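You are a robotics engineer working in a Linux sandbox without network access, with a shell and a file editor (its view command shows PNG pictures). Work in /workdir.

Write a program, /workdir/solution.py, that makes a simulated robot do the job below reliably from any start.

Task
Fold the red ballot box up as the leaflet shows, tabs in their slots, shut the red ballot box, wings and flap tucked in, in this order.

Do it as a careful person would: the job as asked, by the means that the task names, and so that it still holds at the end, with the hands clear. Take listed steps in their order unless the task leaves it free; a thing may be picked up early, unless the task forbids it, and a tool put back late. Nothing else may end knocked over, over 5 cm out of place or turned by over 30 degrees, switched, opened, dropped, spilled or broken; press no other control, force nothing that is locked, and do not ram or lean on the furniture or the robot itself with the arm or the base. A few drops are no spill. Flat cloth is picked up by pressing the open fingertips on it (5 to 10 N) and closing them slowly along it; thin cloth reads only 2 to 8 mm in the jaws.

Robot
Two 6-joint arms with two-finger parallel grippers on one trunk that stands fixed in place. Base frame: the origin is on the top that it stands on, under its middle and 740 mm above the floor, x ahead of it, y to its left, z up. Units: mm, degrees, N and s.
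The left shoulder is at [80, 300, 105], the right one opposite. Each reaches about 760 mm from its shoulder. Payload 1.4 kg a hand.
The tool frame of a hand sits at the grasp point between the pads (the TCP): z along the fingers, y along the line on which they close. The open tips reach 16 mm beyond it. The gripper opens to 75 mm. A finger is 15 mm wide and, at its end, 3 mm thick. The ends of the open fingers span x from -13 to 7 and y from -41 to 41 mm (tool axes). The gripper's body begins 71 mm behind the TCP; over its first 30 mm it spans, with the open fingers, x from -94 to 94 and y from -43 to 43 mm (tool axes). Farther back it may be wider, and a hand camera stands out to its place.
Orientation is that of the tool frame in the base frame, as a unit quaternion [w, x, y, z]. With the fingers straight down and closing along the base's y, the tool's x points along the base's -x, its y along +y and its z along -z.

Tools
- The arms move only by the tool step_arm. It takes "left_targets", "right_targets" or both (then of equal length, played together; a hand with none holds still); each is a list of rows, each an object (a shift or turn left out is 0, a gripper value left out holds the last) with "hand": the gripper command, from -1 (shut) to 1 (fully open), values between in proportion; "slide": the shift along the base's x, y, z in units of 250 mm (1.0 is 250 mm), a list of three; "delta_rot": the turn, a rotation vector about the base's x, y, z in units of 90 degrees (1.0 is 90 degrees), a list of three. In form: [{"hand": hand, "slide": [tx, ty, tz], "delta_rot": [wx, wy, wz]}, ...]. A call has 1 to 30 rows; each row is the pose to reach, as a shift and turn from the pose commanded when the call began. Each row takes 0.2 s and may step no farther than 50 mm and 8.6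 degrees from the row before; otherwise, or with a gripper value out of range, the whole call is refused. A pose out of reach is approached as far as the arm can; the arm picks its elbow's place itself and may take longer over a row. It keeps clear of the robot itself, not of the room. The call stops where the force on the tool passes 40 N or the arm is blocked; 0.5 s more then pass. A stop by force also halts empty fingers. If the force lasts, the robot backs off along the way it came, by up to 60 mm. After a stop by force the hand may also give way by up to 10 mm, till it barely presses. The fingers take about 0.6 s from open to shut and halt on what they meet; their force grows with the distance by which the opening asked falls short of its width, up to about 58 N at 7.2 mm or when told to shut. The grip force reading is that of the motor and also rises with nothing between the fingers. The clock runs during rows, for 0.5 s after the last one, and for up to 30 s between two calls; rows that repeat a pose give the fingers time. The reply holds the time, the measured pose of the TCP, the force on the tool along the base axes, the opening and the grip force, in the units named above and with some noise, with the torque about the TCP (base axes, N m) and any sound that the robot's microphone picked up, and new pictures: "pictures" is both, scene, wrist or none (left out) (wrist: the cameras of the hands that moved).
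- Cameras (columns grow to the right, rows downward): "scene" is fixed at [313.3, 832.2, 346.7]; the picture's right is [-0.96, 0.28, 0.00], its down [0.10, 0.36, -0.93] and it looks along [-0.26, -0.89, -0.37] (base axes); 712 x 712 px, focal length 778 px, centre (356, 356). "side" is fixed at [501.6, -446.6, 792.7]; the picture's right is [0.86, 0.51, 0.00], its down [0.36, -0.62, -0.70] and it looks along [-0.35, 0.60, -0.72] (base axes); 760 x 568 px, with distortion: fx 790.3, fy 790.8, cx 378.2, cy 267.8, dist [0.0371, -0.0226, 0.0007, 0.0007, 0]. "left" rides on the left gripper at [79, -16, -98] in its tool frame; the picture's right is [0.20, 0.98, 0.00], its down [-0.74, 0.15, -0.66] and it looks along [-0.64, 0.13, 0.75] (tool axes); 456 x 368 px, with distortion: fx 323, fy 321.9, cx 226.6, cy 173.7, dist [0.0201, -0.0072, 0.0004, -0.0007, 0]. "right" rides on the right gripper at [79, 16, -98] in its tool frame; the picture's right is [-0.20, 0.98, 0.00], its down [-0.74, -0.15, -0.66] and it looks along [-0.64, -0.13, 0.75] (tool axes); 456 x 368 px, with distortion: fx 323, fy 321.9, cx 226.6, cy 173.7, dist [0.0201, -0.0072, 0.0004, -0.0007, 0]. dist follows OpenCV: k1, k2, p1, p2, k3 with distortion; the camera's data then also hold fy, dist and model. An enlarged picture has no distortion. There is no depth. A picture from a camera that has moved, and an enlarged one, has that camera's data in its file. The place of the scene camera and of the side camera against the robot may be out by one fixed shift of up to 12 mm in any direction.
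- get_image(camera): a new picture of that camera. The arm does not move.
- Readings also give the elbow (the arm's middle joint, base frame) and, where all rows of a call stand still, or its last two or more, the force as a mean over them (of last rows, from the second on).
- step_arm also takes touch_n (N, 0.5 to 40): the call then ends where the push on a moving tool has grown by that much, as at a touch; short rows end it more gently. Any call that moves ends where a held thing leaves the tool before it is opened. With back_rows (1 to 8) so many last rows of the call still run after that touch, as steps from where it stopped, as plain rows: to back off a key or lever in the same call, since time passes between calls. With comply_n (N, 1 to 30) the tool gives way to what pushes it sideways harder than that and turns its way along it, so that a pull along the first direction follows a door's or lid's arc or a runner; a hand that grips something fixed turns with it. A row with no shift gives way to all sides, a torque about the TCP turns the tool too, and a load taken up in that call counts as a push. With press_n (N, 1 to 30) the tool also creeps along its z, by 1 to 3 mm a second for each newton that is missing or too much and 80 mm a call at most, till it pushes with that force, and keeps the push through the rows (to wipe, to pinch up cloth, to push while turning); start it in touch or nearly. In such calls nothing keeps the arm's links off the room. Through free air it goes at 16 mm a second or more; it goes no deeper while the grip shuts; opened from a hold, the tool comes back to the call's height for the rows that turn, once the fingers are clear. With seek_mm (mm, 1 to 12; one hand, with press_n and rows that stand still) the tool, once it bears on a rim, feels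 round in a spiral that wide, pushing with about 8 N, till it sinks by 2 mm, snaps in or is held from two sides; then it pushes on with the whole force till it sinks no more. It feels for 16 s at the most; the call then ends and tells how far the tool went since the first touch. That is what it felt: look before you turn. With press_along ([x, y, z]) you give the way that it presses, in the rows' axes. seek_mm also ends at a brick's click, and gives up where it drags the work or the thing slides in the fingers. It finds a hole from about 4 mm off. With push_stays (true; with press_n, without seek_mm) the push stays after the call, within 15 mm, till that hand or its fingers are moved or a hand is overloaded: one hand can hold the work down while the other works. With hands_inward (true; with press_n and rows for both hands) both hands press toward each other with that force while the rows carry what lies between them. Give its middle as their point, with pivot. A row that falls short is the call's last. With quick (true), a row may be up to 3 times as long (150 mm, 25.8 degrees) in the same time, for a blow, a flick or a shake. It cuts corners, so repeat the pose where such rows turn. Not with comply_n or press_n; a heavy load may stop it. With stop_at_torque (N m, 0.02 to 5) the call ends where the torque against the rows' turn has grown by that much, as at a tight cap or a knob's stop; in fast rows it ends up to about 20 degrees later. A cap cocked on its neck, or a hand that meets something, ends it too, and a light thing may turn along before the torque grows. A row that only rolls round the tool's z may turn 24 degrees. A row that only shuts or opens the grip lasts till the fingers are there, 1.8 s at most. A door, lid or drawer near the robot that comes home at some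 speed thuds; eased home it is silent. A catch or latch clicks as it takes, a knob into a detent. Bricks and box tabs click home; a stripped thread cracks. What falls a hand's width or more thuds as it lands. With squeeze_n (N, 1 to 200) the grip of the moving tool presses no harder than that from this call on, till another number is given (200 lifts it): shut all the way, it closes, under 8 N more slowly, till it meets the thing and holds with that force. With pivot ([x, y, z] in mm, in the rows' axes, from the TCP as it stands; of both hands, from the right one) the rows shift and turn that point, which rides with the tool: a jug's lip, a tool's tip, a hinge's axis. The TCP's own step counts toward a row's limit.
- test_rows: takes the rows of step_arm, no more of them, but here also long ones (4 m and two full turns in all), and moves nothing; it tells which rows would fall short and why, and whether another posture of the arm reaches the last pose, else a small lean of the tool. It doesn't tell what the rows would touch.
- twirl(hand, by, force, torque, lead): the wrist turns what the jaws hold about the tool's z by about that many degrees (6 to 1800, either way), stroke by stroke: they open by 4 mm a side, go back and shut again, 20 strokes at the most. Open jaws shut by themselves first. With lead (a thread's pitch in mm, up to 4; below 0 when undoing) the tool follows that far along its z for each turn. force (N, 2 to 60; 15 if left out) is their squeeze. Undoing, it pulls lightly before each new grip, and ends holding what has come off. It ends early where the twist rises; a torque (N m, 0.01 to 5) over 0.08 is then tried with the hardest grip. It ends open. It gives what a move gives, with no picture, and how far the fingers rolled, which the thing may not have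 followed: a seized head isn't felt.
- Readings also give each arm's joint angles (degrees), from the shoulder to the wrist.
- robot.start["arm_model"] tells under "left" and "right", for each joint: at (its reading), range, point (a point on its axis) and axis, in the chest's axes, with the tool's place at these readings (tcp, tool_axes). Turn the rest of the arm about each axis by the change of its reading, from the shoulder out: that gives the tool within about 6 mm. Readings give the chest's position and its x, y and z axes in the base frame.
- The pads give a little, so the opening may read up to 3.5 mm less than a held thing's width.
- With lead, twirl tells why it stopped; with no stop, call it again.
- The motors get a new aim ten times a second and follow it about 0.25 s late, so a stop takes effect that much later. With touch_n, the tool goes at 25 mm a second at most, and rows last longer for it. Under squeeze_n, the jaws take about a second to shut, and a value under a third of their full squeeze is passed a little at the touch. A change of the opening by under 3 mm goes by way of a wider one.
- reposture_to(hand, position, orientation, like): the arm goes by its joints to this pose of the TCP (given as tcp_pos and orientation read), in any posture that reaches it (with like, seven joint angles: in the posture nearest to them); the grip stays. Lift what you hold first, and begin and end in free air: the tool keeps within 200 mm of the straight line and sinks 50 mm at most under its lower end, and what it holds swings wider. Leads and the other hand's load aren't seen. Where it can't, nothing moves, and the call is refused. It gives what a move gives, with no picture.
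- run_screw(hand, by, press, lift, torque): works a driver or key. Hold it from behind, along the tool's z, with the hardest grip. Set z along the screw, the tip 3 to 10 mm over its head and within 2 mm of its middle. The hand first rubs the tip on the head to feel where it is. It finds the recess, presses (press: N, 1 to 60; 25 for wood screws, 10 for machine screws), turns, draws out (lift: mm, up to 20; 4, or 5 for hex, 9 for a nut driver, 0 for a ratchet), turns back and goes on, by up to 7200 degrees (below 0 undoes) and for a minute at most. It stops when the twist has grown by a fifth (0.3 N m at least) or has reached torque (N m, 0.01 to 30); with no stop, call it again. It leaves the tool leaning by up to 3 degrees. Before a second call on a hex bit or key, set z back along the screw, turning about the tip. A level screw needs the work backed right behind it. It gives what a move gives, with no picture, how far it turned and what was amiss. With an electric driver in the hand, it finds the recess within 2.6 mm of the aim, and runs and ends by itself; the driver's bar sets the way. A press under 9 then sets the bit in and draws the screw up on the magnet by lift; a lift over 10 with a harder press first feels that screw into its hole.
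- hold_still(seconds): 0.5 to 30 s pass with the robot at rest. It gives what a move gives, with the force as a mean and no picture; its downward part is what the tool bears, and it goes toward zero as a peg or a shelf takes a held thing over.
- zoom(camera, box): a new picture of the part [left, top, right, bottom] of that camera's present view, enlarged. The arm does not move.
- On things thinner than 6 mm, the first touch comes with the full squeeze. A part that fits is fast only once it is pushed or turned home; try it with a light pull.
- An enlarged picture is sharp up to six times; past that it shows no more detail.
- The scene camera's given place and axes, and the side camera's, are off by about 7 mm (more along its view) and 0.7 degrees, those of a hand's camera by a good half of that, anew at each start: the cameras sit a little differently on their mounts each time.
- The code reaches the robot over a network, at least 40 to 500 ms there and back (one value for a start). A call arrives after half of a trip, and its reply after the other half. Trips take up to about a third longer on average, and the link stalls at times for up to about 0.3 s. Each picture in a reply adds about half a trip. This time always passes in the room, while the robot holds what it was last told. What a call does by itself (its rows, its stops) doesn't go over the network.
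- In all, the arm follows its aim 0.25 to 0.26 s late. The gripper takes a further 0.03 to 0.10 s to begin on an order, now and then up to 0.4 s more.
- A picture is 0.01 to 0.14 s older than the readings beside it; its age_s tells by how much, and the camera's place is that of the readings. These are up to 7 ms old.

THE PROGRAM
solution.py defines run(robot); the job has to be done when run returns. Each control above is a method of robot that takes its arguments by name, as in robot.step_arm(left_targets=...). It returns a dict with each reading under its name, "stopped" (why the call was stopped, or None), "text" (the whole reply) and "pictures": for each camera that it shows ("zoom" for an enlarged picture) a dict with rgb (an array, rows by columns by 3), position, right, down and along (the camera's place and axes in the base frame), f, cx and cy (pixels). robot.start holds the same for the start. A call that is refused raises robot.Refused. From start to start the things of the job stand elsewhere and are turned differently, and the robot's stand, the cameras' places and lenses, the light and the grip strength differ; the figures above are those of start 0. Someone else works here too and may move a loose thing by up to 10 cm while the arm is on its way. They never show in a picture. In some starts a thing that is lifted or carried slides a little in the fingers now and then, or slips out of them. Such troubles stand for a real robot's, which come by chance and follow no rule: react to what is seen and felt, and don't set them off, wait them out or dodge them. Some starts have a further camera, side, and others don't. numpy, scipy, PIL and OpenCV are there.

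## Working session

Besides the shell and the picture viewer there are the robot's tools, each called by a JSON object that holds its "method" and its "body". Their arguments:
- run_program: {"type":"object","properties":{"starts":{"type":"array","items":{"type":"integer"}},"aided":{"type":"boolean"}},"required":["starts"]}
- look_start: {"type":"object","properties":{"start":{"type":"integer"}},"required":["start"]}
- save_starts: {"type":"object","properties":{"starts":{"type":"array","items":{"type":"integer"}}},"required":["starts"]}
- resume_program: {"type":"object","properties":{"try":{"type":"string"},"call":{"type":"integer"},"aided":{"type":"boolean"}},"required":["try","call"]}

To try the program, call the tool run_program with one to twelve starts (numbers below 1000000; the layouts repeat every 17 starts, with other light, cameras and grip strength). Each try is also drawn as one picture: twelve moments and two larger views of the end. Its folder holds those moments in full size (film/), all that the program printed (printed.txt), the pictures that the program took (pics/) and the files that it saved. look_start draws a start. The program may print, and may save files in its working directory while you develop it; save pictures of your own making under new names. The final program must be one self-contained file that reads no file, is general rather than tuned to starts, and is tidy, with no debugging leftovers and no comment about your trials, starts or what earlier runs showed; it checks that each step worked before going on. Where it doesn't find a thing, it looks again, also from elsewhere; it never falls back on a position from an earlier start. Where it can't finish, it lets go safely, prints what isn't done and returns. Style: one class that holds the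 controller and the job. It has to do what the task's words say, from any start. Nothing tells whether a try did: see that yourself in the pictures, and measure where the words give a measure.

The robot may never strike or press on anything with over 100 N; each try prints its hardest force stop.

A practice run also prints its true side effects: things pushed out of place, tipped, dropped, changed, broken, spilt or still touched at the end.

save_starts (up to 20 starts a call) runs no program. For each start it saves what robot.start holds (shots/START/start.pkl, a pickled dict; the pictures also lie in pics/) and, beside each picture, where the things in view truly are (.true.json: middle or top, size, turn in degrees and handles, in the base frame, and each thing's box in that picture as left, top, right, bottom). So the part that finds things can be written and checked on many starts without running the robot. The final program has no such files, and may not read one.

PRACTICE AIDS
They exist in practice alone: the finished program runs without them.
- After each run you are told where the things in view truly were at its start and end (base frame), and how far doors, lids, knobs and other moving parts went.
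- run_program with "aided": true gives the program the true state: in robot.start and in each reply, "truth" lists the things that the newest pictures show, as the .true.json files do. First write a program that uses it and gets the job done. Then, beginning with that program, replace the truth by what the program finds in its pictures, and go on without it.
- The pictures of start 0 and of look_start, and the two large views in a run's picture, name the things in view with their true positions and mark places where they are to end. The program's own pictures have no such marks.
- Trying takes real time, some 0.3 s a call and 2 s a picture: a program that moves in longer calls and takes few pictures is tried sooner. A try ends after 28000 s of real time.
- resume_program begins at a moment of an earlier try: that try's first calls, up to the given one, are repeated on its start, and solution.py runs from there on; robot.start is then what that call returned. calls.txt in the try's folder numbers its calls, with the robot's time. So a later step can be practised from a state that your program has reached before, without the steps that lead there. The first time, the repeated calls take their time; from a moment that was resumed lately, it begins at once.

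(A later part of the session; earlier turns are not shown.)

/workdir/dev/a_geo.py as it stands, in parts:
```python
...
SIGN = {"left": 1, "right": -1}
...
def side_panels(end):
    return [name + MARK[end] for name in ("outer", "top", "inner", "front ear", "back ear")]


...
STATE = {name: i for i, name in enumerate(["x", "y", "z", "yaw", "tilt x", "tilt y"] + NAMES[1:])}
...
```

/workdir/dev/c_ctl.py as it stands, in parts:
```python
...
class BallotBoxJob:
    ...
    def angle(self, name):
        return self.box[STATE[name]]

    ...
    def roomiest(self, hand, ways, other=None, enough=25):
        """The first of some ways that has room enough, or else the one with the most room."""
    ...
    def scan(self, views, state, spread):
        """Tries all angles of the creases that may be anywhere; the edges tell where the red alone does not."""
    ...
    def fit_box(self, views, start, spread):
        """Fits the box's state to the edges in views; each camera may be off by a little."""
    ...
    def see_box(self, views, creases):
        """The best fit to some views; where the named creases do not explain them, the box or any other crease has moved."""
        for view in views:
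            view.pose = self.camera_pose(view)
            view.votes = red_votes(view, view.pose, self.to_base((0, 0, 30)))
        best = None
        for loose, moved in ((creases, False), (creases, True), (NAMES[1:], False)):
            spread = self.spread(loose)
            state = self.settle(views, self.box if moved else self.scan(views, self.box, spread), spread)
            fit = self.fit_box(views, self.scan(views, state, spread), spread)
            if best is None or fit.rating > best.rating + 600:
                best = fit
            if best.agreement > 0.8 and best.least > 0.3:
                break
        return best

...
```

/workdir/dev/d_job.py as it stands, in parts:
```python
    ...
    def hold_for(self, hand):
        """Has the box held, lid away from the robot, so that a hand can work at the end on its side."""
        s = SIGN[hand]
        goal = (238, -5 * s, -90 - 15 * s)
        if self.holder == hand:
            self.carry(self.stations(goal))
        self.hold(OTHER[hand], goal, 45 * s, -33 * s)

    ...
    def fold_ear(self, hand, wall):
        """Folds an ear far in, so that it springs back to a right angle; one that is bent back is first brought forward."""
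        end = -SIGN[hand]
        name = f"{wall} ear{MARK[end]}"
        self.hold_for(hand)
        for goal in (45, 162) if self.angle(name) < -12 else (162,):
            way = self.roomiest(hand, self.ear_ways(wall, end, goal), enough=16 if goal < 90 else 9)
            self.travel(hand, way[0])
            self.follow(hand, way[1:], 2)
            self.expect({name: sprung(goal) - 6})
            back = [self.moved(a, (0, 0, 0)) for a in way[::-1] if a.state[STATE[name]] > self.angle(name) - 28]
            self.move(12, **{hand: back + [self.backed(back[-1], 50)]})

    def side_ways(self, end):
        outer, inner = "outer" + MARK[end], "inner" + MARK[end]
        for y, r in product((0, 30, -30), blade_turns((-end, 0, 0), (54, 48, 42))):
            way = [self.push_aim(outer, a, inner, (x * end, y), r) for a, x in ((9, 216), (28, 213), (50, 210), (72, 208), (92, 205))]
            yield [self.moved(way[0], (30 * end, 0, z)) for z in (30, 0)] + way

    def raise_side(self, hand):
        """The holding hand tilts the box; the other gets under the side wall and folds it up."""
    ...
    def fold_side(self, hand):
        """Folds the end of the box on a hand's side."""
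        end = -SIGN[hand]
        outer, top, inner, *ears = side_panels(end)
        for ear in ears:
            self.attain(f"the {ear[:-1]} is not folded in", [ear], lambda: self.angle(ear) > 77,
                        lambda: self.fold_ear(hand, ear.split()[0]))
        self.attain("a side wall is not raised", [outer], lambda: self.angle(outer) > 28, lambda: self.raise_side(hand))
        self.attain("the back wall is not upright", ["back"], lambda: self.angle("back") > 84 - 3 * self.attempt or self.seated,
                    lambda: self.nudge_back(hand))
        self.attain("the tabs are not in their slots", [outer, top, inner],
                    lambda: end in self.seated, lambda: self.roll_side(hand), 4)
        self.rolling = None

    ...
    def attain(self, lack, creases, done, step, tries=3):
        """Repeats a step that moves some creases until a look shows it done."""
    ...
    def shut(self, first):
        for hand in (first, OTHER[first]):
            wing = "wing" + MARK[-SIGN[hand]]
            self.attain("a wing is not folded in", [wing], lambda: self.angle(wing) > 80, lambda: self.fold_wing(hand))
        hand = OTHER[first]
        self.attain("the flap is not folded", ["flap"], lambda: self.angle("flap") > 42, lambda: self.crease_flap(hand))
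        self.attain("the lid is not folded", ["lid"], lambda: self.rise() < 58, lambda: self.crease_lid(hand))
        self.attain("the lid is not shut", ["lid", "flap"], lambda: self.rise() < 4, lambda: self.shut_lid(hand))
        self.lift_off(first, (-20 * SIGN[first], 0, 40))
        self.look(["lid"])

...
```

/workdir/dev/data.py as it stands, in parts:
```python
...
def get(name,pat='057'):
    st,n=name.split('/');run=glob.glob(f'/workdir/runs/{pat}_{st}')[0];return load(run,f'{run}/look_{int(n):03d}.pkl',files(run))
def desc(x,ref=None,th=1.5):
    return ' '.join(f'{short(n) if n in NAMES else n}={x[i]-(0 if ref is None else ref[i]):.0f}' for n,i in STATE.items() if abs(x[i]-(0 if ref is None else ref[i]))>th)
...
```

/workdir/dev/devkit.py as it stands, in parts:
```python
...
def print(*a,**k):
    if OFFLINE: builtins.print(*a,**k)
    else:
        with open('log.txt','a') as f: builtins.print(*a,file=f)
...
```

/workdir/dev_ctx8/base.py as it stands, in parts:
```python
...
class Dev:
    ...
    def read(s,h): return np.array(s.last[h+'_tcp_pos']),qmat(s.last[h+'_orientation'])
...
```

```bash
cd /workdir && cat dev/b_vis.py; cat dev/devkit.py dev/exp.py dev/data.py
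```

```text
# ---------------------------------------------------------------- pictures
# A camera pose is (place, axes with the columns right, down, along).

RED = 0.2  # share of red above which a pixel is card
EDGE_WORTH = 30  # a sample of an edge that is found counts as much as so many square millimetres of red


def make_view(picture, camera):
    image = cv2.GaussianBlur(picture["rgb"].astype(np.float32), (0, 0), 0.7)
    excess = image[..., 0] - (image[..., 1] + image[..., 2]) / 2
    u, _, v = np.linalg.svd(np.array([picture["right"], picture["down"], picture["along"]], float).T)
    return SimpleNamespace(
        camera=camera, rgb=picture["rgb"], excess=excess, red=excess / (image.sum(2) + 12),
        given=(np.array(picture["position"], float), u @ v), size=np.array(excess.shape[::-1]),
        focal=np.array([picture["f"], picture.get("fy", picture["f"])]),
        centre=np.array([picture["cx"], picture["cy"]]) - 0.5, lens=picture.get("dist"), rods=[], hands=[])


def project(view, pose, points):
    local = (points - pose[0]) @ pose[1]
    x, y = (np.clip(local[..., k] / np.maximum(local[..., 2], 1e-3), -1.6, 1.6) for k in (0, 1))
    if view.lens is not None:
        k1, k2, p1, p2 = view.lens[:4]
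        rr = x * x + y * y
        grow = 1 + k1 * rr + k2 * rr * rr
        x, y = (x * grow + 2 * p1 * x * y + p2 * (rr + 2 * x * x), y * grow + p1 * (rr + 2 * y * y) + 2 * p2 * x * y)
    return np.stack([x, y], -1) * view.focal + view.centre


def sample(image, pixels):
    return cv2.remap(image, pixels[..., 0].astype(np.float32), pixels[..., 1].astype(np.float32),
                     cv2.INTER_LINEAR, borderMode=cv2.BORDER_REPLICATE)


def in_picture(view, pixels, margin=3):
    return ((pixels > margin) & (pixels < view.size - 1 - margin)).all(-1)


def behind_robot(view, origin, points):
    """Which points the robot hides from a camera at origin."""
    hidden = np.zeros(len(points), bool)
    for a, b, size in view.rods:
        hidden |= rod_distance(origin, points, np.asarray(a, float), np.asarray(b, float)) < size
    for (p, r), opening, margin in view.hands:
        o, d = (origin - p) @ r, (points - origin) @ r
        parts = [(PALM_HULL, o, d)] + [(hull, o * [1, s, 1] - [0, opening / 2, 0], d * [1, s, 1])
                                       for hull in FINGER_HULLS for s in (1, -1)]
        for hull, start, rays in parts:
            slope = rays @ hull[:, :3].T
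            t = -(hull[:, :3] @ start + hull[:, 3] - margin) / np.where(abs(slope) < 1e-9, 1e-9, slope)
            hidden |= np.where(slope < 0, t, 0).max(1).clip(0) < np.where(slope >= 0, t, 1).min(1).clip(None, 1)
    return hidden


def silhouette(view, pose, frames, rim=RIM):
    """Visible samples of the card's edges: panel, flat point, pixel, outward normal, and which lie before more card.

    Of those only the cut ones show, as pale lines."""
    r, p = frames
    panel, origin, rays = rim[:, 0].astype(int), pose[0], placed(frames, rim) - pose[0]
    far, facing = np.linalg.norm(rays, axis=1), -np.sign((rays * r[panel, :, 2]).sum(1))
    along, pixel = np.einsum("nij,nj->ni", r[panel, :, :2], rim[:, 3:5]), far / view.focal[0]
    outward = np.cross(rays, along) * facing[:, None]
    outward /= np.linalg.norm(outward, axis=1)[:, None] + 1e-9
    slant = (outward * r[panel, :, 2]).sum(1) * facing  # below zero where the card's thickness shows
    keep = in_picture(view, project(view, pose, origin + rays)) & (rays @ pose[1][:, 2] > 20)
    inner = np.isfinite(first_hit(frames, origin, rays + outward * (1 + 2.5 * pixel.clip(1))[:, None]))
    keep &= np.where(inner, (rim[:, 5] > 0) & (slant * 2 * HALF < -1.2 * pixel), abs(slant) < 0.998)
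    keep[keep] = first_hit(frames, origin, (rays - 0.3 * outward)[keep], panel[keep]) > (1 - np.where(inner, 1, 6) / far)[keep]
    keep[keep] = ~behind_robot(view, origin, origin + rays[keep])
    lift = HALF * facing * ~inner * np.where(rim[:, 5] > 0, 1, np.sign(slant))  # the card's thickness is red at a crease
    points = (origin + rays + r[panel, :, 2] * lift[:, None])[keep]
    pixels = project(view, pose, points)
    normals = project(view, pose, points + outward[keep]) - pixels
    return SimpleNamespace(panel=panel[keep], flat=np.column_stack([rim[:, 1:3], lift])[keep], pixels=pixels,
                           normals=normals / (np.linalg.norm(normals, axis=1)[:, None] + 1e-9), inner=inner[keep])


def match_edges(view, pose, frames, reach, rim=RIM):
    """Pairs the edges with steps from red to not red, or with pale lines in the red, within reach pixels."""
    edge = silhouette(view, pose, frames, rim)
    found, offset = np.zeros(len(edge.panel), bool), np.zeros(len(edge.panel))
    if len(edge.panel):
        t = np.arange(-reach - 4, reach + 4.01, 0.5)
        line = edge.pixels[:, None] + edge.normals[:, None] * t[None, :, None]
        excess, red, seen, t = sample(view.excess, line), sample(view.red, line), in_picture(view, line, 0), t[8:-8]
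        step = excess[:, 6:-10] - excess[:, 10:-6]
        flanks = np.minimum(red[:, :-16], red[:, 16:])
        pale = 60 * (flanks - (red[:, 7:-9] + red[:, 9:-7]) / 2)
        step, clear = np.where(edge.inner[:, None], (pale, flanks > RED), (step, (red[:, 2:-14] > RED) & (red[:, 14:-2] < RED)))
        score = clear * seen[:, 2:-14] * seen[:, 14:-2] * step * np.exp(-0.5 * (t / reach) ** 2)
        row, best = np.arange(len(edge.panel)), score.argmax(1).clip(1, len(t) - 2)
        a, b, c = (step[row, best + k] for k in (-1, 0, 1))
        offset = t[best] + np.clip(0.25 * (a - c) / np.minimum(a - 2 * b + c, -1e-6), -0.5, 0.5)
        found = score[row, best] > 4
    return SimpleNamespace(panel=edge.panel[found], flat=edge.flat[found], normals=edge.normals[found], sought=edge.panel,
                           inner=edge.inner[found], offset=offset[found],
                           pixels=(edge.pixels + edge.normals * offset[:, None])[found])


def edge_rating(view, pose, frames, rim, rest):
    """How well some of the card's edges are found, other than where the rest of them explain the picture."""
    match = match_edges(view, pose, frames, 4, rim)
    found = np.exp(-(match.offset / 3) ** 2)
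    if found.sum() > 2:
        others = np.vstack([silhouette(view, pose, frames, rest).pixels, [[-99, -99]]])
        found = np.where(cdist(match.pixels, others).min(1) < 3, 0.35, found)
    return EDGE_WORTH * (found.sum() - 0.35 * len(match.sought))


def red_votes(view, pose, middle):
    """For every other pixel the area that it stands for at the box: positive if red, else negative unless the robot hides it."""
    far, red = np.linalg.norm(middle - pose[0]), view.red[::2, ::2] > RED
    grid = np.stack(np.meshgrid(*(np.arange(3, n, 6) for n in view.size)), -1)
    rays = np.dstack([(grid - view.centre) / view.focal, np.ones(grid.shape[:2])]).reshape(-1, 3) @ pose[1].T
    hidden = behind_robot(view, pose[0], pose[0] + (far + 80) * rays).reshape(grid.shape[:2])
    hidden = cv2.resize(hidden.astype(np.float32), red.shape[::-1]) > 0
    thin = cv2.morphologyEx(red.astype(np.uint8), cv2.MORPH_CLOSE, np.ones((4, 4))) > 0
    return np.where(red | thin, 1, hidden - 1.0).astype(np.float32) * np.float32(2 * far / view.focal[0]) ** 2


def covered(view, pose, frames):
    """Which of every other pixel the card covers."""
    points = placed(frames, CORNERS)
    pixels, mask = np.int32(8 * project(view, pose, points)), np.zeros(view.red[::2, ::2].shape, np.uint8)
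    for i in np.setdiff1d(CORNERS[:, 0], CORNERS[(points - pose[0]) @ pose[1][:, 2] < 20, 0]):
        cv2.fillConvexPoly(mask, pixels[CORNERS[:, 0] == i], 1, shift=4)
    return mask > 0


def edge_errors(view, pose, frames, match):
    points = np.einsum("nij,nj->ni", frames[0][match.panel], match.flat) + frames[1][match.panel]
    return ((project(view, pose, points) - match.pixels) * match.normals).sum(1)


def fit_edges(views, model, x, prior, spread, reaches, trust=0.4, extra=None, before=None):
    """Robust least squares of x; model(x) gives (camera pose, panel frames) for each view."""
    x, free = np.array(x, float), np.flatnonzero(spread > 0)
    for reach in reaches:
        if before:
            before(x)
        matches = [match_edges(v, *m, reach) for v, m in zip(views, model(x))]

        def errors(y):
            return np.concatenate([edge_errors(v, *m, e) for v, m, e in zip(views, model(y), matches)]
                                  + [extra(y) if extra else []])

        base, count = errors(x), sum(len(m.panel) for m in matches)
        slope = np.column_stack([(errors(x + 0.02 * np.eye(len(x))[k]) - base) / 0.02 for k in free])
        change = np.zeros(len(free))
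        for _ in range(6):
            weight = trust / (1 + ((base + slope @ change) / max(1.0, reach / 3)) ** 2) ** 2
            weight[count:] = 1
            info = slope.T @ (slope * weight[:, None]) + np.diag(spread[free] ** -2.0)
            change = -np.linalg.solve(info, slope.T @ (weight * base) + (x - prior)[free] / spread[free] ** 2)
        x[free] += change
    doubt = np.zeros(len(x))
    doubt[free] = np.sqrt(np.diag(np.linalg.inv(info)))
    left = np.split((base + slope @ change)[:count], np.cumsum([len(m.panel) for m in matches])[:-1])
    return SimpleNamespace(x=x, doubt=doubt, matches=matches, agree=[abs(e) < 2 for e in left],
                           share=[(abs(e) < 2).sum() / max(1, len(m.sought)) for e, m in zip(left, matches)])


def picture_shift(view, pose, frames, span):
    """The shift in the picture that lays the outline best on the rim of the red."""
    edge = silhouette(view, pose, frames)
    pixels, normals = edge.pixels[~edge.inner], edge.normals[~edge.inner]
    if not len(pixels):
        return np.zeros(2)
    card = cv2.GaussianBlur((view.red > RED).astype(np.float32), (0, 0), 3)
    steps = np.arange(-span, span + 1, 3)
    shifts = np.stack(np.meshgrid(steps, steps), -1).reshape(-1, 1, 2)
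    score = (sample(card, pixels - 5 * normals + shifts) - sample(card, pixels + 5 * normals + shifts)).mean(1)
    return shifts[score.argmax(), 0]


def search_blank(views, poses, cell=4.0):
    """Place and yaw of the flat blank on the table, and how well it fits there."""
    xs, ys = np.arange(-500, 900, cell), np.arange(-800, 800, cell)
    points = np.stack([*np.meshgrid(xs, ys), np.full((len(ys), len(xs)), 2 * HALF)], -1)
    votes = np.zeros(points.shape[:2], np.float32)
    for view, pose in zip(views, poses):
        pixels = project(view, pose, points)
        red, seen = sample(view.red, pixels) > RED, in_picture(view, pixels) & ((points - pose[0]) @ pose[1][:, 2] > 50)
        seen[seen & ~red] = ~behind_robot(view, pose[0], points[seen & ~red])
        votes += seen * np.where(red, 1, -1)
    votes, half, best = votes.clip(-1, 1), int(330 / cell), (-np.inf, None)
    for yaw in range(0, 360, 3):
        shape = np.zeros((2 * half + 1,) * 2, np.float32)
        for _, _, _, outline in PANELS.values():
            cv2.fillConvexPoly(shape, np.int32(16 * (np.array(outline) @ turn(z=yaw)[:2, :2].T / cell + half)), 1,
                               shift=4)
        score = cv2.matchTemplate(votes, (2 * shape - cv2.dilate(shape, np.ones((9, 9)))) / shape.sum(), cv2.TM_CCORR)
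        row, column = np.unravel_index(score.argmax(), score.shape)
        if score.max() > best[0]:
            best = (float(score.max()), (xs[column + half], ys[row + half], yaw))
    return best


def finger_apex(view, guess, up):
    """Pixel of a dark fingertip in front of the red card, near a guess; None if it is not clear."""
    steps = np.arange(-26, 26, 0.25)
    across = np.array([-up[1], up[0]])
    patch = sample(view.excess, guess - steps[:, None, None] * up + steps[None, :, None] * across)
    dark = (patch < 0.5 * np.percentile(patch, 70)).astype(np.uint8)
    _, labels = cv2.connectedComponents(dark)
    if not 0.03 < dark.mean() < 0.45 or not labels[-1].any():
        return None
    rows, columns = np.nonzero(labels == np.bincount(labels[-1][labels[-1] > 0]).argmax())
    end = columns[rows < rows.min() + 14]
    if rows.min() == 0 or np.ptp(end) > 70:
        return None
    return guess - steps[rows.min()] * up + (steps[0] + 0.25 * end.mean()) * across


import pickle, base64, zlib, time, traceback
from PIL import Image
np.set_printoptions(precision=1, suppress=True, linewidth=200)
TN={'front wall':'front','back wall':'back','lid':'lid','tuck flap':'flap'}
for w,e in (('right','+'),('left','-')):
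    TN.update({w+' front ear':'front ear'+e,w+' back ear':'back ear'+e,w+' outer wall':'outer'+e,w+' wall top':'top'+e,w+' inner wall':'inner'+e,w+' lid wing':'wing'+e})
def short(n): return {'front':'F','back':'B','lid':'L','flap':'P'}.get(n) or (''.join(w[0] for w in n.split())+n[-1])
def ints(v): return '['+','.join(f'{x:.0f}' for x in v)+']'
OFFLINE=False
import builtins
def print(*a,**k):
    if OFFLINE: builtins.print(*a,**k)
    else:
        with open('log.txt','a') as f: builtins.print(*a,file=f)
class Dev(BallotBoxJob):
    def __init__(s,robot):
        s.n=0;s.truth={};s.t0=time.time();s.fresh=set();s.seen=set()
        if STATE_BLOB:
            s.__dict__.update(pickle.loads(zlib.decompress(base64.b64decode(STATE_BLOB))));s.robot=robot;s.t0=time.time();s.__dict__.setdefault('rolling',None);s.clicks=s.clicks if isinstance(s.__dict__.get('clicks'),dict) else {e:2*(e in s.__dict__.get('seated',())) for e in MARK};s.__dict__.setdefault('edge',np.inf);s.__dict__.setdefault('holder',None);s.__dict__.setdefault('presser',None);s.__dict__.setdefault('unsure',set(HANDS))
        else: super().__init__(robot)
        s.note(robot.start)
    def note(s,r):
        if r.get('truth'): s.fresh=set()
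        for x in r.get('truth') or []:
            if x['name'].startswith('red ballot box'): s.truth[TN.get(x['name'][15:],x['name'][15:])]=x;s.fresh.add(TN.get(x['name'][15:],''));s.seen.add(TN.get(x['name'][15:],''))
    def call(s,control,**a):
        s.n+=1;r=super().call(control,**a);s.note(r)
        extra=[l for l in r['text'].split('\n') if not l.startswith(('chest','taken','t:','left_','right_')) and 'times;' not in l and 'joints allow' not in l and 'stops so far' not in l]
        if extra: print('TEXT',s.n,extra)
        return r
    def drive(s,ways,*a,**k):
        for h,w in ways.items():
            for q,g in w:
                if joint_room(q)<1: print('LIMIT',s.n+1,h,ints(q));break
        return super().drive(ways,*a,**k)
    def true_state(s):
        t=s.truth;x=s.box.copy()
        for n in NAMES[1:]:
            if n in t: x[STATE[n]]=t[n]['now']
        x[:2]=t['']['centre'][:2];x[3]=t['']['yaw']
        if 'outer+' in s.fresh and 'outer-' in s.fresh:
            u=np.array(t['outer+']['pivot'])-t['outer-']['pivot'];x[3]=np.degrees(np.arctan2(u[1],u[0]))
        return x
    def gauge(s):
        "offset between my frame and the truth"
        t=s.true_state();s.dyaw=s.box[3]-t[3];s.dpos=s.box[:3]-turn(z=s.dyaw)@t[:3]
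    def cheat(s):
        t=s.true_state();t[:3]=turn(z=s.dyaw)@t[:3]+s.dpos;t[3]+=s.dyaw;s.box=t
    def show(s,tag,hands=HANDS):
        t=s.true_state() if s.truth else s.box
        a=' '.join(f"{short(n)}={t[STATE[n]]:.0f}"+('' if n in s.fresh else '?') for n in NAMES[1:] if abs(t[STATE[n]])>1.5 and not(n[:4]=='wing' and 85<t[STATE[n]]<93 and tag[0]==' ') and not(n=='front' and 88<t[STATE[n]]<92) and not(n[-1] in '+-' and n[:4]!='wing' and t[STATE['top'+n[-1]]]>79 and t[STATE['inner'+n[-1]]]>93 and tag!='seat'))
        b=s.truth.get('',{})
        print(f"{tag}#{s.n}",' '.join(f"{h[0].upper()}{ints(s.tip(h))}f{ints(s.force(h))}g{s.opening(h):.0f}" for h in hands),ints(b.get('centre',s.box[:2])),f"{t[3]:.0f}/{b.get('tilt',0)}",a if a!=getattr(s,'last_a',0) else '');s.last_a=a
    def keep(s,name,view,state=None,overlay=True):
        im=view.rgb.copy()
        if overlay:
            for u in silhouette(view,s.camera_pose(view),panel_frames(s.box if state is None else state)).pixels: cv2.circle(im,tuple(np.round(u).astype(int).tolist()),1,(0,255,255),-1)
        Image.fromarray(im).save(f'v{s.n:03d}_{name}_{view.camera}.jpg',quality=88)
    def snap(s,name,*cams,overlay=False):
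        for c in cams or s.fixed: s.keep(name,s.picture(c),overlay=overlay)
    def check(s,name):
        d={k:v for k,v in s.__dict__.items() if k not in('robot','views','fit')};d['reading']={k:v for k,v in s.reading.items() if k!='pictures'}
        for k in('eye','fixed'): d[k]={c:SimpleNamespace(**{a:b for a,b in v.__dict__.items() if a not in('rgb','excess','red')}) for c,v in d[k].items()}
        pickle.dump(d,open(f'ck_{name}.pkl','wb'))
    def roomiest(s,hand,ways,other=None,*a,**k):
        t=time.time();w=super().roomiest(hand,ways,other,*a,**k);o=s.shape(OTHER[hand]) if other is None else other
        R=np.array([[3*joint_room(q),*s.rooms(hand,q,a.grip or 0,panel_frames(a.state),o,a.touch,s.command(hand,a))] for a in w for q in [motor_angles(hand,a.pose,s.error[hand])]])
        r=turn(z=-w[-1].state[3])@w[-1].pose[1]
        if R.min()<18: print(' plan',hand,ints(R.min(0)),'z',ints(100*r[:,2]),'x',ints(100*r[:,0]),'q',ints(s.command(hand,w[-1])),f'{time.time()-t:.1f}s')
        return w
    def picture(s,cam):
        v=super().picture(cam);v.n=s.n;return v
    def see_box(s,views,creases):
        s.views=views;s.fit=super().see_box(views,creases);s.nsee+=1;return s.fit
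    def look(s,creases=()):
        if OFFLINE: s.overlook(s.VIEWS[-1 if 'lid' in creases[:1] else 0]);return
        s.seen=set();before=s.box.copy();s.nsee=0;t0=time.time()
        try: super().look(creases)
        finally:
            if s.nsee:
                f=s.fit;true=None;err=''
                if s.truth:
                    t=s.box.copy();s.box=f.x.copy();s.cheat();true=s.box;s.box=t;e=f.x-true;e[3]=(e[3]+180)%360-180
                    for end in '+-': e[STATE['top'+end]]+=e[STATE['inner'+end]];e[STATE['inner'+end]]=0
                    err=' '.join(f'{short(n) if n in NAMES else n}{e[i]:+.0f}' for n,i in STATE.items() if abs(e[i])>(1.5 if n=='yaw' else 3))
                    s.fresh=s.seen;s.show('look',[h for h in(s.holder,s.presser) if h])
                else: print(f'look#{s.n}',' '.join(f'{short(n) if n in NAMES else n}={f.x[i]:.0f}' for n,i in STATE.items() if abs(f.x[i])>3))
                print(f' see x{s.nsee} ag{f.agreement:.2f} least{f.least:.2f} {time.time()-t0:.0f}s',('ERR '+err) if err else '')
                pickle.dump(dict(views=[SimpleNamespace(**{a:b for a,b in v.__dict__.items() if a not in('rgb','excess','red','votes')}) for v in s.views],true=true,found=f.x,fresh=s.seen,before=before,creases=creases,holder=s.holder,presser=s.presser,tilt=s.truth.get('',{}).get('tilt',0),error=s.error,mount=s.mount,seated=set(s.seated)),open(f'look_{s.n:03d}.pkl','wb'))
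    def attain(s,lack,creases,done,step,tries=3):
        def st():
            s.check(f'{s.n:03d}');print('STEP',lack,creases,'t',s.reading['t'],'real',round(time.time()-s.t0));step()
        super().attain(lack,creases,done,st,tries)
    def follow(s,hand,*a,**k):
        o=super().follow(hand,*a,**k)
        return o
    verbose=1
    def trace(s,hand,aim,lack,offset):
        if s.verbose and not OFFLINE:
            if s.verbose>1: s.snap('t',s.cam)
            s.show(f' lack{ints(lack)}off{ints(offset)}',[hand])
    cam='side'
    def audit(s,hand,aims,tag=''):
        "clearances of aims: joints, root, mast, other arm, table, card"
        other=s.shape(OTHER[hand]);fr=panel_frames(s.box);g=s.grip[hand]
        for a in aims:
            g=g if a.grip is None else a.grip
            q=motor_angles(hand,a.pose,s.error[hand]);print(tag,ints(s.command(hand,a)),ints(s.rooms(hand,q,g,fr,other)))
    def close(s,name,cam,point,mm=30):
        "zoomed picture round a point given in box axes"
        if cam in HANDS:
            p,r=s.pose(cam);place,look=s.mount[cam];e=s.error[cam];pose=(p+r@(place+e[12:15]),r@look@turn(*e[15:]));v=s.eye[cam]
        else: v=s.fixed[cam];pose=s.camera_pose(v)
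        w=s.to_base(np.asarray(point,float));u=project(v,pose,w);h=v.size/v.size[0]*mm*v.focal[0]/np.linalg.norm(w-pose[0]);u=np.clip(u,h,v.size-h)
        r=s.call('zoom',camera=cam,box=[int(x) for x in(*(u-h),*(u+h))])
        im=(255*(r['pictures']['zoom']['rgb']/255.)**.6).astype(np.uint8);Image.fromarray(im).save(f'v{s.n:03d}_{name}_{cam}.jpg',quality=88)
    def point(s,hand,at):
        p,r=s.pose(hand);return s.to_box(p+r@at)
    def lies_still(s):
        r=super().lies_still();print('still',r,s.n,s.truth.get('',{}).get('centre'));return r
    def find_blank(s):
        super().find_blank();print('found',s.box[:4],s.truth.get('',{}).get('centre'),list(s.fixed))
    def adjust(s,views,apexes,reaches):
        r=super().adjust(views,apexes,reaches);print('share',np.round(r,2).tolist(),'apexes',len(apexes));return r
    def setup(s):
        s.calibrate();print(s.box[:4],{k:v for k,v in s.error.items()})
        if s.truth: s.gauge();print('gauge',s.dpos,s.dyaw)
        s.first='right' if cosd(s.box[3])>0 else 'left';s.check('cal')
def run(robot):
    s=Dev(robot)
    try:
        if not STATE_BLOB: s.setup()
        if OFFLINE: s.first='right' if cosd(s.box[3])>0 else 'left'
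        s.fold_up(s.first);s.shut(s.first);end='DONE'
    except Unfinished as e: end='UNFINISHED '+str(e)
    except Exception: print(traceback.format_exc());end='CRASH'
    print(end);builtins.print(end,'n',s.n,'t',s.reading['t'],'real',round(time.time()-s.t0))
"offline looks: load(run) -> list of look dicts with full views"
import numpy as np, glob, json, pickle, os, re
from PIL import Image
G={};exec(open('/workdir/solution.py').read().rsplit('STATE_BLOB=',1)[0]+'STATE_BLOB=None',G);G['OFFLINE']=True
globals().update({k:v for k,v in G.items() if not k.startswith('__')})
def files(run):
    calls=[int(l.split()[0]) for l in open(f'{run}/calls.txt') if re.search('get_image|zoom',l)]
    js=sorted(f for f in glob.glob(f'{run}/pics/*.json') if not os.path.basename(f).startswith('000') and 'true' not in f)
    js.sort(key=lambda f:int(os.path.basename(f).split('_')[0]))
    calls=calls[len(calls)-len(js):]
    return dict(zip(calls,js))
def load_view(meta,f):
    j=json.load(open(f));j['rgb']=np.array(Image.open(f[:-4]+'png').convert('RGB'))
    if 'zoom' in f:
        k=785/j['f'];j['rgb']=cv2.resize(j['rgb'],None,fx=k,fy=k,interpolation=cv2.INTER_AREA);j['f']*=k;j['cx']*=k;j['cy']*=k
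    v=make_view(j,meta.camera);assert np.allclose(v.given[0],meta.given[0],atol=.2),(f,v.given[0],meta.given[0])
    for k,x in meta.__dict__.items():
        if k not in('rgb','excess','red','size','focal','centre'): setattr(v,k,x)
    return v
def looks(pattern):
    for run in sorted(glob.glob(f'/workdir/runs/{pattern}')):
        F=files(run)
        for f in sorted(glob.glob(f'{run}/look_*.pkl')):
            yield run,f,F
def load(run,f,F):
    d=SimpleNamespace(**pickle.load(open(f,'rb')));d.name=run.split('/')[-1][4:]+'/'+f.split('_')[-1][:-4]
    d.views=[load_view(m,F[m.n]) for m in d.views]
    s=object.__new__(G['BallotBoxJob']);s.error=d.error;s.mount=d.mount;s.box=d.before.copy();s.holder=d.holder;s.presser=d.presser;s.clicks={e:2*(e in d.seated) for e in MARK};d.s=s
    return d
def get(name,pat='057'):
    st,n=name.split('/');run=glob.glob(f'/workdir/runs/{pat}_{st}')[0];return load(run,f'{run}/look_{int(n):03d}.pkl',files(run))
def desc(x,ref=None,th=1.5):
    return ' '.join(f'{short(n) if n in NAMES else n}={x[i]-(0 if ref is None else ref[i]):.0f}' for n,i in STATE.items() if abs(x[i]-(0 if ref is None else ref[i]))>th)
def wire(im,view,pose,state,col=(0,255,255),sc=1):
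    r,p=panel_frames(state);pan=RIM[:,0].astype(int)
    pts=np.einsum('nij,nj->ni',r[pan,:,:2],RIM[:,1:3])+p[pan];ok=((pts-pose[0])@pose[1][:,2]>20)
    vis=first_hit((r,p),pose[0],pts-pose[0])>1-7/np.linalg.norm(pts-pose[0],axis=1)
    for u in project(view,pose,pts[ok&vis]): cv2.circle(im,tuple(np.round((u+.5)*sc-.5).astype(int).tolist()),1,col,-1)
def mont(d,states,out='/workdir/pics/m.png',h=480,gamma=.7,cams=None):
    ims=[]
    for v in d.views:
        if cams and v.camera not in cams: continue
        sc=h/v.rgb.shape[0];im=cv2.resize((255*(v.rgb/255.)**gamma).astype(np.uint8),None,fx=sc,fy=sc,interpolation=cv2.INTER_CUBIC if sc>1 else cv2.INTER_AREA)
        for st,col in zip(states,((0,255,255),(255,255,0),(0,255,0))): wire(im,v,d.s.camera_pose(v),st,col,sc)
        ims.append(im[:h])
    rows=[np.hstack(ims[i:i+2]) for i in range(0,len(ims),2)];w=max(r.shape[1] for r in rows)
    im=np.vstack([np.pad(r,((0,0),(0,w-r.shape[1]),(0,0))) for r in rows])
    if out: Image.fromarray(im).save(out)
    return im
```

```bash
cd /workdir && sed -n 246,283p dev/d_job.py; cat /tmp/t5.py; grep -n "def crease_options" -A32 dev/a_geo.py; grep -n "^MOMENT\|^ROLLED\|^ANYWHERE\|^def sprung" -A3 dev/a_geo.py
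```

```text
        other, end = OTHER[hand], -SIGN[hand]
        if self.holder:
            self.let_go()
        self.hold(hand, (205, -95 * end, 90 - 105 * end))
        way = self.roomiest(other, self.back_ways(52 * end))
        self.travel(other, way[0])
        if self.angle("back") < 20:
            self.follow(hand, self.held_aim(tilt=12 * end), 3, 2, free=(0, 0, 1))
        self.follow(other, way[1:3], 3, 1)
        self.move(**{hand: self.held_aim()})
        here, self.holder = self.aim(self.tip(hand), self.handle[1], grip=44), None
        self.move(hold=3, **{hand: here})
        self.move(**{hand: self.moved(here, (0, 0, 60))})
        upright, aslant = (self.aim((48 * end, -22, 2), turn(x=lean) @ axes((0, 0, -1), (-end, 0, 0)), (0, 0, -20), 0,
                                    touch=["floor"]) for lean in (8, 38))
        self.press(hand, upright)
        self.follow(other, way[3:-5], 8, 0)
        self.move(10, **{hand: aslant})
        self.follow(other, way[-5:], 2)
        self.move(**{other: [self.moved(a, (0, 0, 0)) for a in way[:-6:-2]] + [self.moved(way[-5], (0, 60, 10))]})
        self.expect({"front": 66, "back": sprung(148), "lid": -8, "back ear+": -12, "back ear-": -12})
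        self.move(10, **{hand: upright})
        self.lift_off(hand, (0, 0, 80))

    # ------------------------------------------------------------ ears and side walls

    def ear_ways(self, wall, end, goal):
        """Ways to push an ear round to an angle, while the leaning hand goes from one heading to another."""
        name, side = f"{wall} ear{MARK[end]}", 1 if wall == "back" else -1
        first, touch = self.angle(name) - 12, ["floor", "outer" + MARK[end]]
        for lean, (start, stop), roll in product((40, 50, 30, 60), ((-12, 40), (15, 40), (0, 0)), range(0, 360, 45)):
            way = [self.push_aim(name, angle, name, (134 * end, 76 * side),
                                 turn(z=-end * side * heading) @ turn(y=end * lean) @ turn(z=roll) @ DOWN, (), touch)
                   for angle, heading in np.linspace((first, start), (goal, stop), 2 + int((goal - first) / 26))]
            yield [self.backed(way[0], 40)] + way

    def fold_ear(self, hand, wall):
        """Folds an ear far in, so that it springs back to a right angle; one that is bent back is first brought forward."""
import sys;sys.path.insert(0,'/workdir/dev')
from data import *
from multiprocessing import Pool
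cv2.setNumThreads(1)
mode=sys.argv[2] if len(sys.argv)>2 else 'x';TH=float(sys.argv[3]) if len(sys.argv)>3 else 1
def one(a):
    d=load(*a);s=d.s;views=[v for v in d.views if v.camera not in(d.holder,d.presser)]
    if 'h' in mode: views=[v for v in views if v.camera in HANDS]
    if 's' in mode: views=[v for v in views if v.camera!='side']
    rnd=np.random.default_rng(int(d.name[-3:]))
    if 'back' in d.creases and 'front' in d.creases: d.creases=d.creases+['lid','back ear+','back ear-']
    if 'p' in mode:
        a=rnd.uniform(0,360);s.box[:2]+=100*np.array([cosd(a),sind(a)]);s.box[3]+=rnd.uniform(-25,25)
    if 'w' in mode or 'u' in mode:
        opts={n:v for n,v in {'front':79,'back':85,'front ear+':86,'front ear-':86,'back ear+':86,'back ear-':86,'outer+':42,'outer-':42,'wing+':88,'wing-':88,'flap':55,'lid':44}.items() if s.spread([n])[STATE[n]]>20 and (n in('front','back') or d.true[STATE['back']]>50) and (n!='lid' or d.true[STATE['flap']]>30)}
        n=rnd.choice(list(opts));s.box[STATE[n]]=opts[n] if d.true[STATE[n]]<20 else 0 if n!='back' else 50
        d.creases=([n] if 'w' in mode else [])+list(d.creases);d.name+=':'+short(n)
    t=time.time();f=s.see_box(views,d.creases);e=f.x-d.true;e[3]=(e[3]+180)%360-180
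    for end in '+-':
        i,j=STATE['top'+end],STATE['inner'+end];e[i]+=e[j];e[j]=0
    bad=[];sure=f.agreement>.75 and f.doubt[:2].max()<2.8 and all(f.doubt[STATE[c]]<2.2 for c in d.creases[:1])
    th=TH*np.r_[4,4,9,1.5,9,9,np.full(len(e)-6,4.)];th[STATE['back']]=2.5*TH
    return e,f"{d.name[5:]} {[short(c) for c in d.creases]} ag{f.agreement:.2f} | "+' '.join(f'{short(n) if n in NAMES else n}={e[i]:.0f}({f.doubt[i]:.1f})' for n,i in STATE.items() if abs(e[i])>th[i])+(' SURE' if sure else ''),(abs(e)>th).any() or bad,f.agreement,time.time()-t,sure
with Pool(2) as p: R=p.map(one,list(looks(sys.argv[1])))
for e,t,b,*_ in R:
    if b: print(t)
E=np.array([r[0] for r in R]);print(mode,len(R),' '.join(f'{short(n) if n in NAMES else n}={E[:,i].std():.1f}' for n,i in STATE.items() if E[:,i].std()),'agree',np.round(np.percentile([r[3] for r in R],[0,5,25,50]),2).tolist(),'unsure',sum(not r[5] for r in R),'time',np.percentile([r[4] for r in R],[50,100]))
405:def crease_options(state, crease, spread):
406-    """States with a crease at any angle at which it can rest; a side wall may be curled, or caught upright."""
407-    roll = [STATE[name + crease[-1]] for name in ("top", "inner")
408-            if crease.startswith("outer") and spread[STATE[name + crease[-1]]] == ANYWHERE]
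409-    rests = [*product(range(0, 70, 7), range(0, 131, 13)), (90, 180)] if roll else product(range(-42, 115, 5), [0])
410-    for angle, rolled in rests:
411-        option = state.copy()
412-        option[STATE[crease]], option[roll] = angle, rolled / 2
413-        yield option
297:MOMENT = {"front": 210, "back": 210, "lid": 220, "flap": 200, "outer": 130, "top": 120, "inner": 120, "wing": 110,
298-          "front ear": 62, "back ear": 62}  # N mm at which a crease yields
299-MARK = {1: "+", -1: "-"}  # the ends of the box
300-HALF = 1.5  # half the card's thickness
301:ROLLED = (90, 85, 95, 90, 90)  # the angles of a finished side's panels
302-
303-
304-def side_panels(end):
--
308:def sprung(angle):
309-    """Where a crease comes to rest after a fold to this angle."""
310-    return 0.6 * angle - 4
311-
--
363:ANYWHERE = 25  # the spread of a crease whose angle is not known
364-
365-
366-def panel_frames(state):
```

```bash
cd /workdir && ./mk && time python3 /tmp/t5.py '061_start*' x
```

```text
18/376 ['be+'] ag0.91 | fe+=15(3.0) SURE
18/392 ['o+'] ag0.88 | fe+=14(3.0) o+=7(1.9) t+=-14(2.8) SURE
18/409 ['o+'] ag0.88 | fe+=14(3.0) o+=8(1.9) t+=-15(2.8) SURE
18/426 ['o+'] ag0.87 | fe+=13(3.0) o+=8(2.0) t+=-15(2.8) SURE
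19/536 ['L', 'P'] ag0.89 | P=-4(6.0) w+=-5(3.0) SURE
19/542 ['L'] ag0.87 | P=-4(3.0) w+=-5(3.0) SURE
27/476 ['w-'] ag0.90 | w-=-42(1.2) SURE
27/493 ['w-'] ag0.90 | w-=-45(1.3) SURE
27/586 ['L', 'P'] ag0.82 | L=-5(1.1) SURE
29/533 ['L', 'P'] ag0.76 | x=-5(1.5) SURE
29/601 ['L', 'P'] ag0.01 | x=95(3.1) y=151(3.0) yaw=54(1.8) F=7(2.0) L=6(3.1) P=-103(5.7) w-=-4(3.0)
29/626 ['L', 'P'] ag0.31 | x=9(1.2) yaw=7(0.5) F=5(1.1) L=-18(1.6) P=-7(2.6)
32/564 ['L', 'P'] ag0.88 | P=-12(2.9) SURE
32/570 ['L'] ag0.85 | P=-12(2.6) SURE
34/370 ['be-'] ag0.91 | fe-=17(3.0) SURE
34/386 ['o-'] ag0.86 | fe-=17(3.0) o-=5(1.4) t-=-14(2.8) SURE
34/403 ['o-'] ag0.87 | fe-=16(3.0) o-=5(1.5) t-=-14(2.8) SURE
34/420 ['o-'] ag0.87 | fe-=16(3.0) o-=4(1.4) t-=-13(2.8) SURE
39/347 ['be-'] ag0.88 | fe-=7(2.5) SURE
39/515 ['L', 'P'] ag0.83 | P=-6(6.0) SURE
39/521 ['L'] ag0.84 | P=-6(3.0) SURE
x 291 x=5.6 y=8.8 yaw=3.2 F=0.7 B=0.5 L=1.4 P=6.2 fe+=1.7 be+=1.0 o+=1.2 t+=1.7 w+=0.8 fe-=2.1 be-=0.9 o-=1.0 t-=1.7 w-=3.7 agree [0.01, 0.82, 0.86, 0.9] unsure 4 time [ 1.6 23.1]
real	7m14.240s
user	13m32.155s
sys	0m2.492s
```

```bash
cd /workdir && python3 - <<'E'
import re
p='dev/c_ctl.py';s=open(p).read()
s=s.replace("""            fit = self.fit_box(views, self.scan(views, state, spread), spread)
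            if best""","""            fit = self.fit_box(views, self.scan(views, state, spread), spread)
            state = self.scan(views, fit.x, spread)
            if state is not fit.x:
                fit = max(fit, self.fit_box(views, state, spread), key=lambda f: f.rating)
            if best""")
open(p,'w').write(s)
E
./mk; cat > /tmp/e7.py <<'E'
import sys;sys.path.insert(0,'/workdir/dev')
from data import *
for nm in sys.argv[2:]:
    nm,*ex=nm.split(',')
    d=get(nm,sys.argv[1]);s=d.s;t=time.time()
    cr=list(d.creases)+ex
    f=s.see_box(d.views,cr)
    print(nm,cr,desc(f.x,d.true,3),f'ag{f.agreement:.2f} rating {f.rating:.0f} {time.time()-t:.1f}s',[round(f.doubt[STATE[c]],1) for c in cr])
E
python3 /tmp/e7.py 061 start27/476 start27/493 "start18/376,front ear+" "start34/370,front ear-" "start39/347,front ear-" start32/564 start27/586 "start18/392,front ear+,back ear+"
```

```text
start27/476 ['wing-'] t+=3 ag0.93 rating 118944 2.3s [np.float64(1.3)]
start27/493 ['wing-']  ag0.92 rating 118501 2.3s [np.float64(1.4)]
start18/376 ['back ear+', 'front ear+'] fe+=6 ag0.93 rating 149006 3.6s [np.float64(2.1), np.float64(4.5)]
start34/370 ['back ear-', 'front ear-'] yaw=360 ag0.92 rating 181301 3.7s [np.float64(2.1), np.float64(3.1)]
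start39/347 ['back ear-', 'front ear-'] yaw=360 ag0.90 rating 168140 3.8s [np.float64(2.1), np.float64(2.1)]
start32/564 ['lid', 'flap'] P=-12 ag0.88 rating 48169 3.7s [np.float64(1.3), np.float64(2.9)]
start27/586 ['lid', 'flap'] L=-5 t+=-9 i+=9 ag0.82 rating 88768 14.8s [np.float64(1.1), np.float64(5.7)]
start18/392 ['outer+', 'front ear+', 'back ear+'] fe+=4 o+=7 t+=-17 i+=4 ag0.89 rating 144082 5.7s [np.float64(1.9), np.float64(3.7), np.float64(1.9)]
```

```bash
cd /workdir && python3 - <<'E'
p='dev/d_job.py';s=open(p).read()
s=s.replace('''        for ear in ears:
            self.attain(f"the {ear[:-1]} is not folded in", [ear], lambda: self.angle(ear) > 77,
                        lambda: self.fold_ear(hand, ear.split()[0]))
        self.attain("a side wall is not raised", [outer], lambda: self.angle(outer) > 28, lambda: self.raise_side(hand))
''','''        self.attain("a side wall is not raised", [outer, *ears], lambda: self.angle(outer) > 28, lambda: self.raise_side(hand))
''')
s=s.replace('''    def side_ways(self, end):
''','''    def fold_ears(self, hand):
        """Folds in both ears at a hand's end; work on one may drag the other back."""
        ears = side_panels(-SIGN[hand])[3:]
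        for ear, other in (ears, ears[::-1]) * 2:
            self.attain(f"the {ear[:-1]} is not folded in", [ear, other], lambda: self.angle(ear) > 77,
                        lambda: self.fold_ear(hand, ear.split()[0]))

    def side_ways(self, end):
''')
s=s.replace('''        end = -SIGN[hand]
        self.hold_for(hand)
        way = self.roomiest(hand, self.side_ways(end), enough=18)''','''        end = -SIGN[hand]
        self.fold_ears(hand)
        self.hold_for(hand)
        way = self.roomiest(hand, self.side_ways(end), enough=18)''')
s=s.replace("lambda: self.angle(wing) > 80,","lambda: self.angle(wing) > 84 - 2 * self.attempt,")
open(p,'w').write(s)
E
grep -n "def side_panels" -A3 dev/a_geo.py; ./mk 014_start11 cal; (python3 dev/off.py 1 | tail -30) & (python3 dev/off.py 7 | tail -30); wait
```

```text
304:def side_panels(end):
305-    return [name + MARK[end] for name in ("outer", "top", "inner", "front ear", "back ear")]
306-
307-
/workdir/runs/014_start11/ck_cal.pkl call 50
STEP the front wall is not raised ['front'] t 112.7 real 0
STEP the blank does not lie at the table's edge () t 124.10000000000001 real 0
STEP the back wall is not raised ['back', 'front', 'lid', 'back ear+', 'back ear-'] t 195.4 real 3
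 plan left [93,89,50,15,27,24,239] z [34,-76,-55] x [-94,-28,-20] q [51,21,136,-5,68,54] 0.4s
STEP a side wall is not raised ['outer-', 'front ear-', 'back ear-'] t 266.00000000000006 real 6
STEP the front ear is not folded in ['front ear-', 'back ear-'] t 266.00000000000006 real 6
 plan left [83,71,88,42,42,11,144] z [64,0,-77] x [-77,-0,-64] q [41,-8,137,32,53,-57] 0.1s
STEP the back ear is not folded in ['back ear-', 'front ear-'] t 342.39999999999986 real 12
 plan left [33,100,149,39,28,10,199] z [49,41,-77] x [87,-19,45] q [30,-4,148,-2,69,107] 0.1s
STEP the tabs are not in their slots ['outer-', 'top-', 'inner-'] t 396.39999999999986 real 15
STEP a side wall is not raised ['outer+', 'front ear+', 'back ear+'] t 441.9999999999998 real 17
STEP the front ear is not folded in ['front ear+', 'back ear+'] t 441.9999999999998 real 17
 plan right [46,61,83,68,26,11,143] z [-64,0,-77] x [-77,0,64] q [25,-1,145,29,49,102] 0.1s
STEP the back ear is not folded in ['back ear+', 'front ear+'] t 503.7999999999997 real 20
 plan right [33,100,149,39,28,10,199] z [-49,41,-77] x [-87,-19,45] q [30,-4,148,-2,69,107] 0.1s
STEP the tabs are not in their slots ['outer+', 'top+', 'inner+'] t 557.7999999999996 real 23
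STEP a wing is not folded in ['wing+'] t 603.3999999999995 real 25
 plan right [46,158,169,70,77,15,248] z [-79,0,-62] x [-62,-0,79] q [18,6,123,46,38,95] 0.1s
STEP a wing is not folded in ['wing-'] t 633.0999999999993 real 27
 plan left [52,154,164,69,75,15,240] z [79,2,-62] x [62,-3,79] q [18,4,126,43,38,95] 0.1s
STEP the flap is not folded ['flap'] t 695.0999999999992 real 29
STEP the lid is not folded ['lid'] t 739.5999999999989 real 31
 plan left [45,121,89,62,106,15,225] z [57,41,-71] x [-82,29,-50] q [77,-11,132,18,103,-30] 0.1s
STEP the lid is not shut ['lid', 'flap'] t 755.1999999999988 real 32
DONE
DONE n 364 t 778.4999999999986 real 33
STEP the front wall is not raised ['front'] t 112.7 real 0
STEP the blank does not lie at the table's edge () t 119.5 real 0
STEP the back wall is not raised ['back', 'front', 'lid', 'back ear+', 'back ear-'] t 185.19999999999996 real 2
 plan left [93,89,50,15,27,24,239] z [34,-76,-55] x [-94,-28,-20] q [51,21,136,-5,68,54] 0.4s
STEP a side wall is not raised ['outer-', 'front ear-', 'back ear-'] t 254.79999999999998 real 5
STEP the front ear is not folded in ['front ear-', 'back ear-'] t 254.79999999999998 real 5
 plan left [83,71,88,42,42,11,144] z [64,0,-77] x [-77,-0,-64] q [41,-8,137,32,53,-57] 0.1s
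STEP the back ear is not folded in ['back ear-', 'front ear-'] t 331.1999999999998 real 12
 plan left [33,100,149,39,28,10,199] z [49,41,-77] x [87,-19,45] q [30,-4,148,-2,69,107] 0.1s
STEP the tabs are not in their slots ['outer-', 'top-', 'inner-'] t 385.1999999999998 real 14
STEP a side wall is not raised ['outer+', 'front ear+', 'back ear+'] t 430.7999999999997 real 16
STEP the front ear is not folded in ['front ear+', 'back ear+'] t 430.7999999999997 real 16
 plan right [46,61,83,68,26,11,143] z [-64,0,-77] x [-77,0,64] q [25,-1,145,29,49,102] 0.2s
STEP the back ear is not folded in ['back ear+', 'front ear+'] t 492.5999999999997 real 21
 plan right [33,100,149,39,28,10,199] z [-49,41,-77] x [-87,-19,45] q [30,-4,148,-2,69,107] 0.1s
STEP the tabs are not in their slots ['outer+', 'top+', 'inner+'] t 546.5999999999997 real 24
STEP a wing is not folded in ['wing+'] t 592.1999999999996 real 27
 plan right [46,158,169,70,77,15,248] z [-79,0,-62] x [-62,-0,79] q [18,6,123,46,38,95] 0.1s
STEP a wing is not folded in ['wing-'] t 621.8999999999994 real 29
 plan left [52,154,164,69,75,15,240] z [79,2,-62] x [62,-3,79] q [18,4,126,43,38,95] 0.1s
STEP the flap is not folded ['flap'] t 683.8999999999993 real 32
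STEP the lid is not folded ['lid'] t 728.399999999999 real 34
 plan left [45,121,89,62,106,15,225] z [57,41,-71] x [-82,29,-50] q [77,-11,132,18,103,-30] 0.1s
STEP the lid is not shut ['lid', 'flap'] t 743.9999999999989 real 34
DONE
DONE n 364 t 767.2999999999987 real 35
```

```bash
cd /workdir && ./mk
```

```text
(no output)
```

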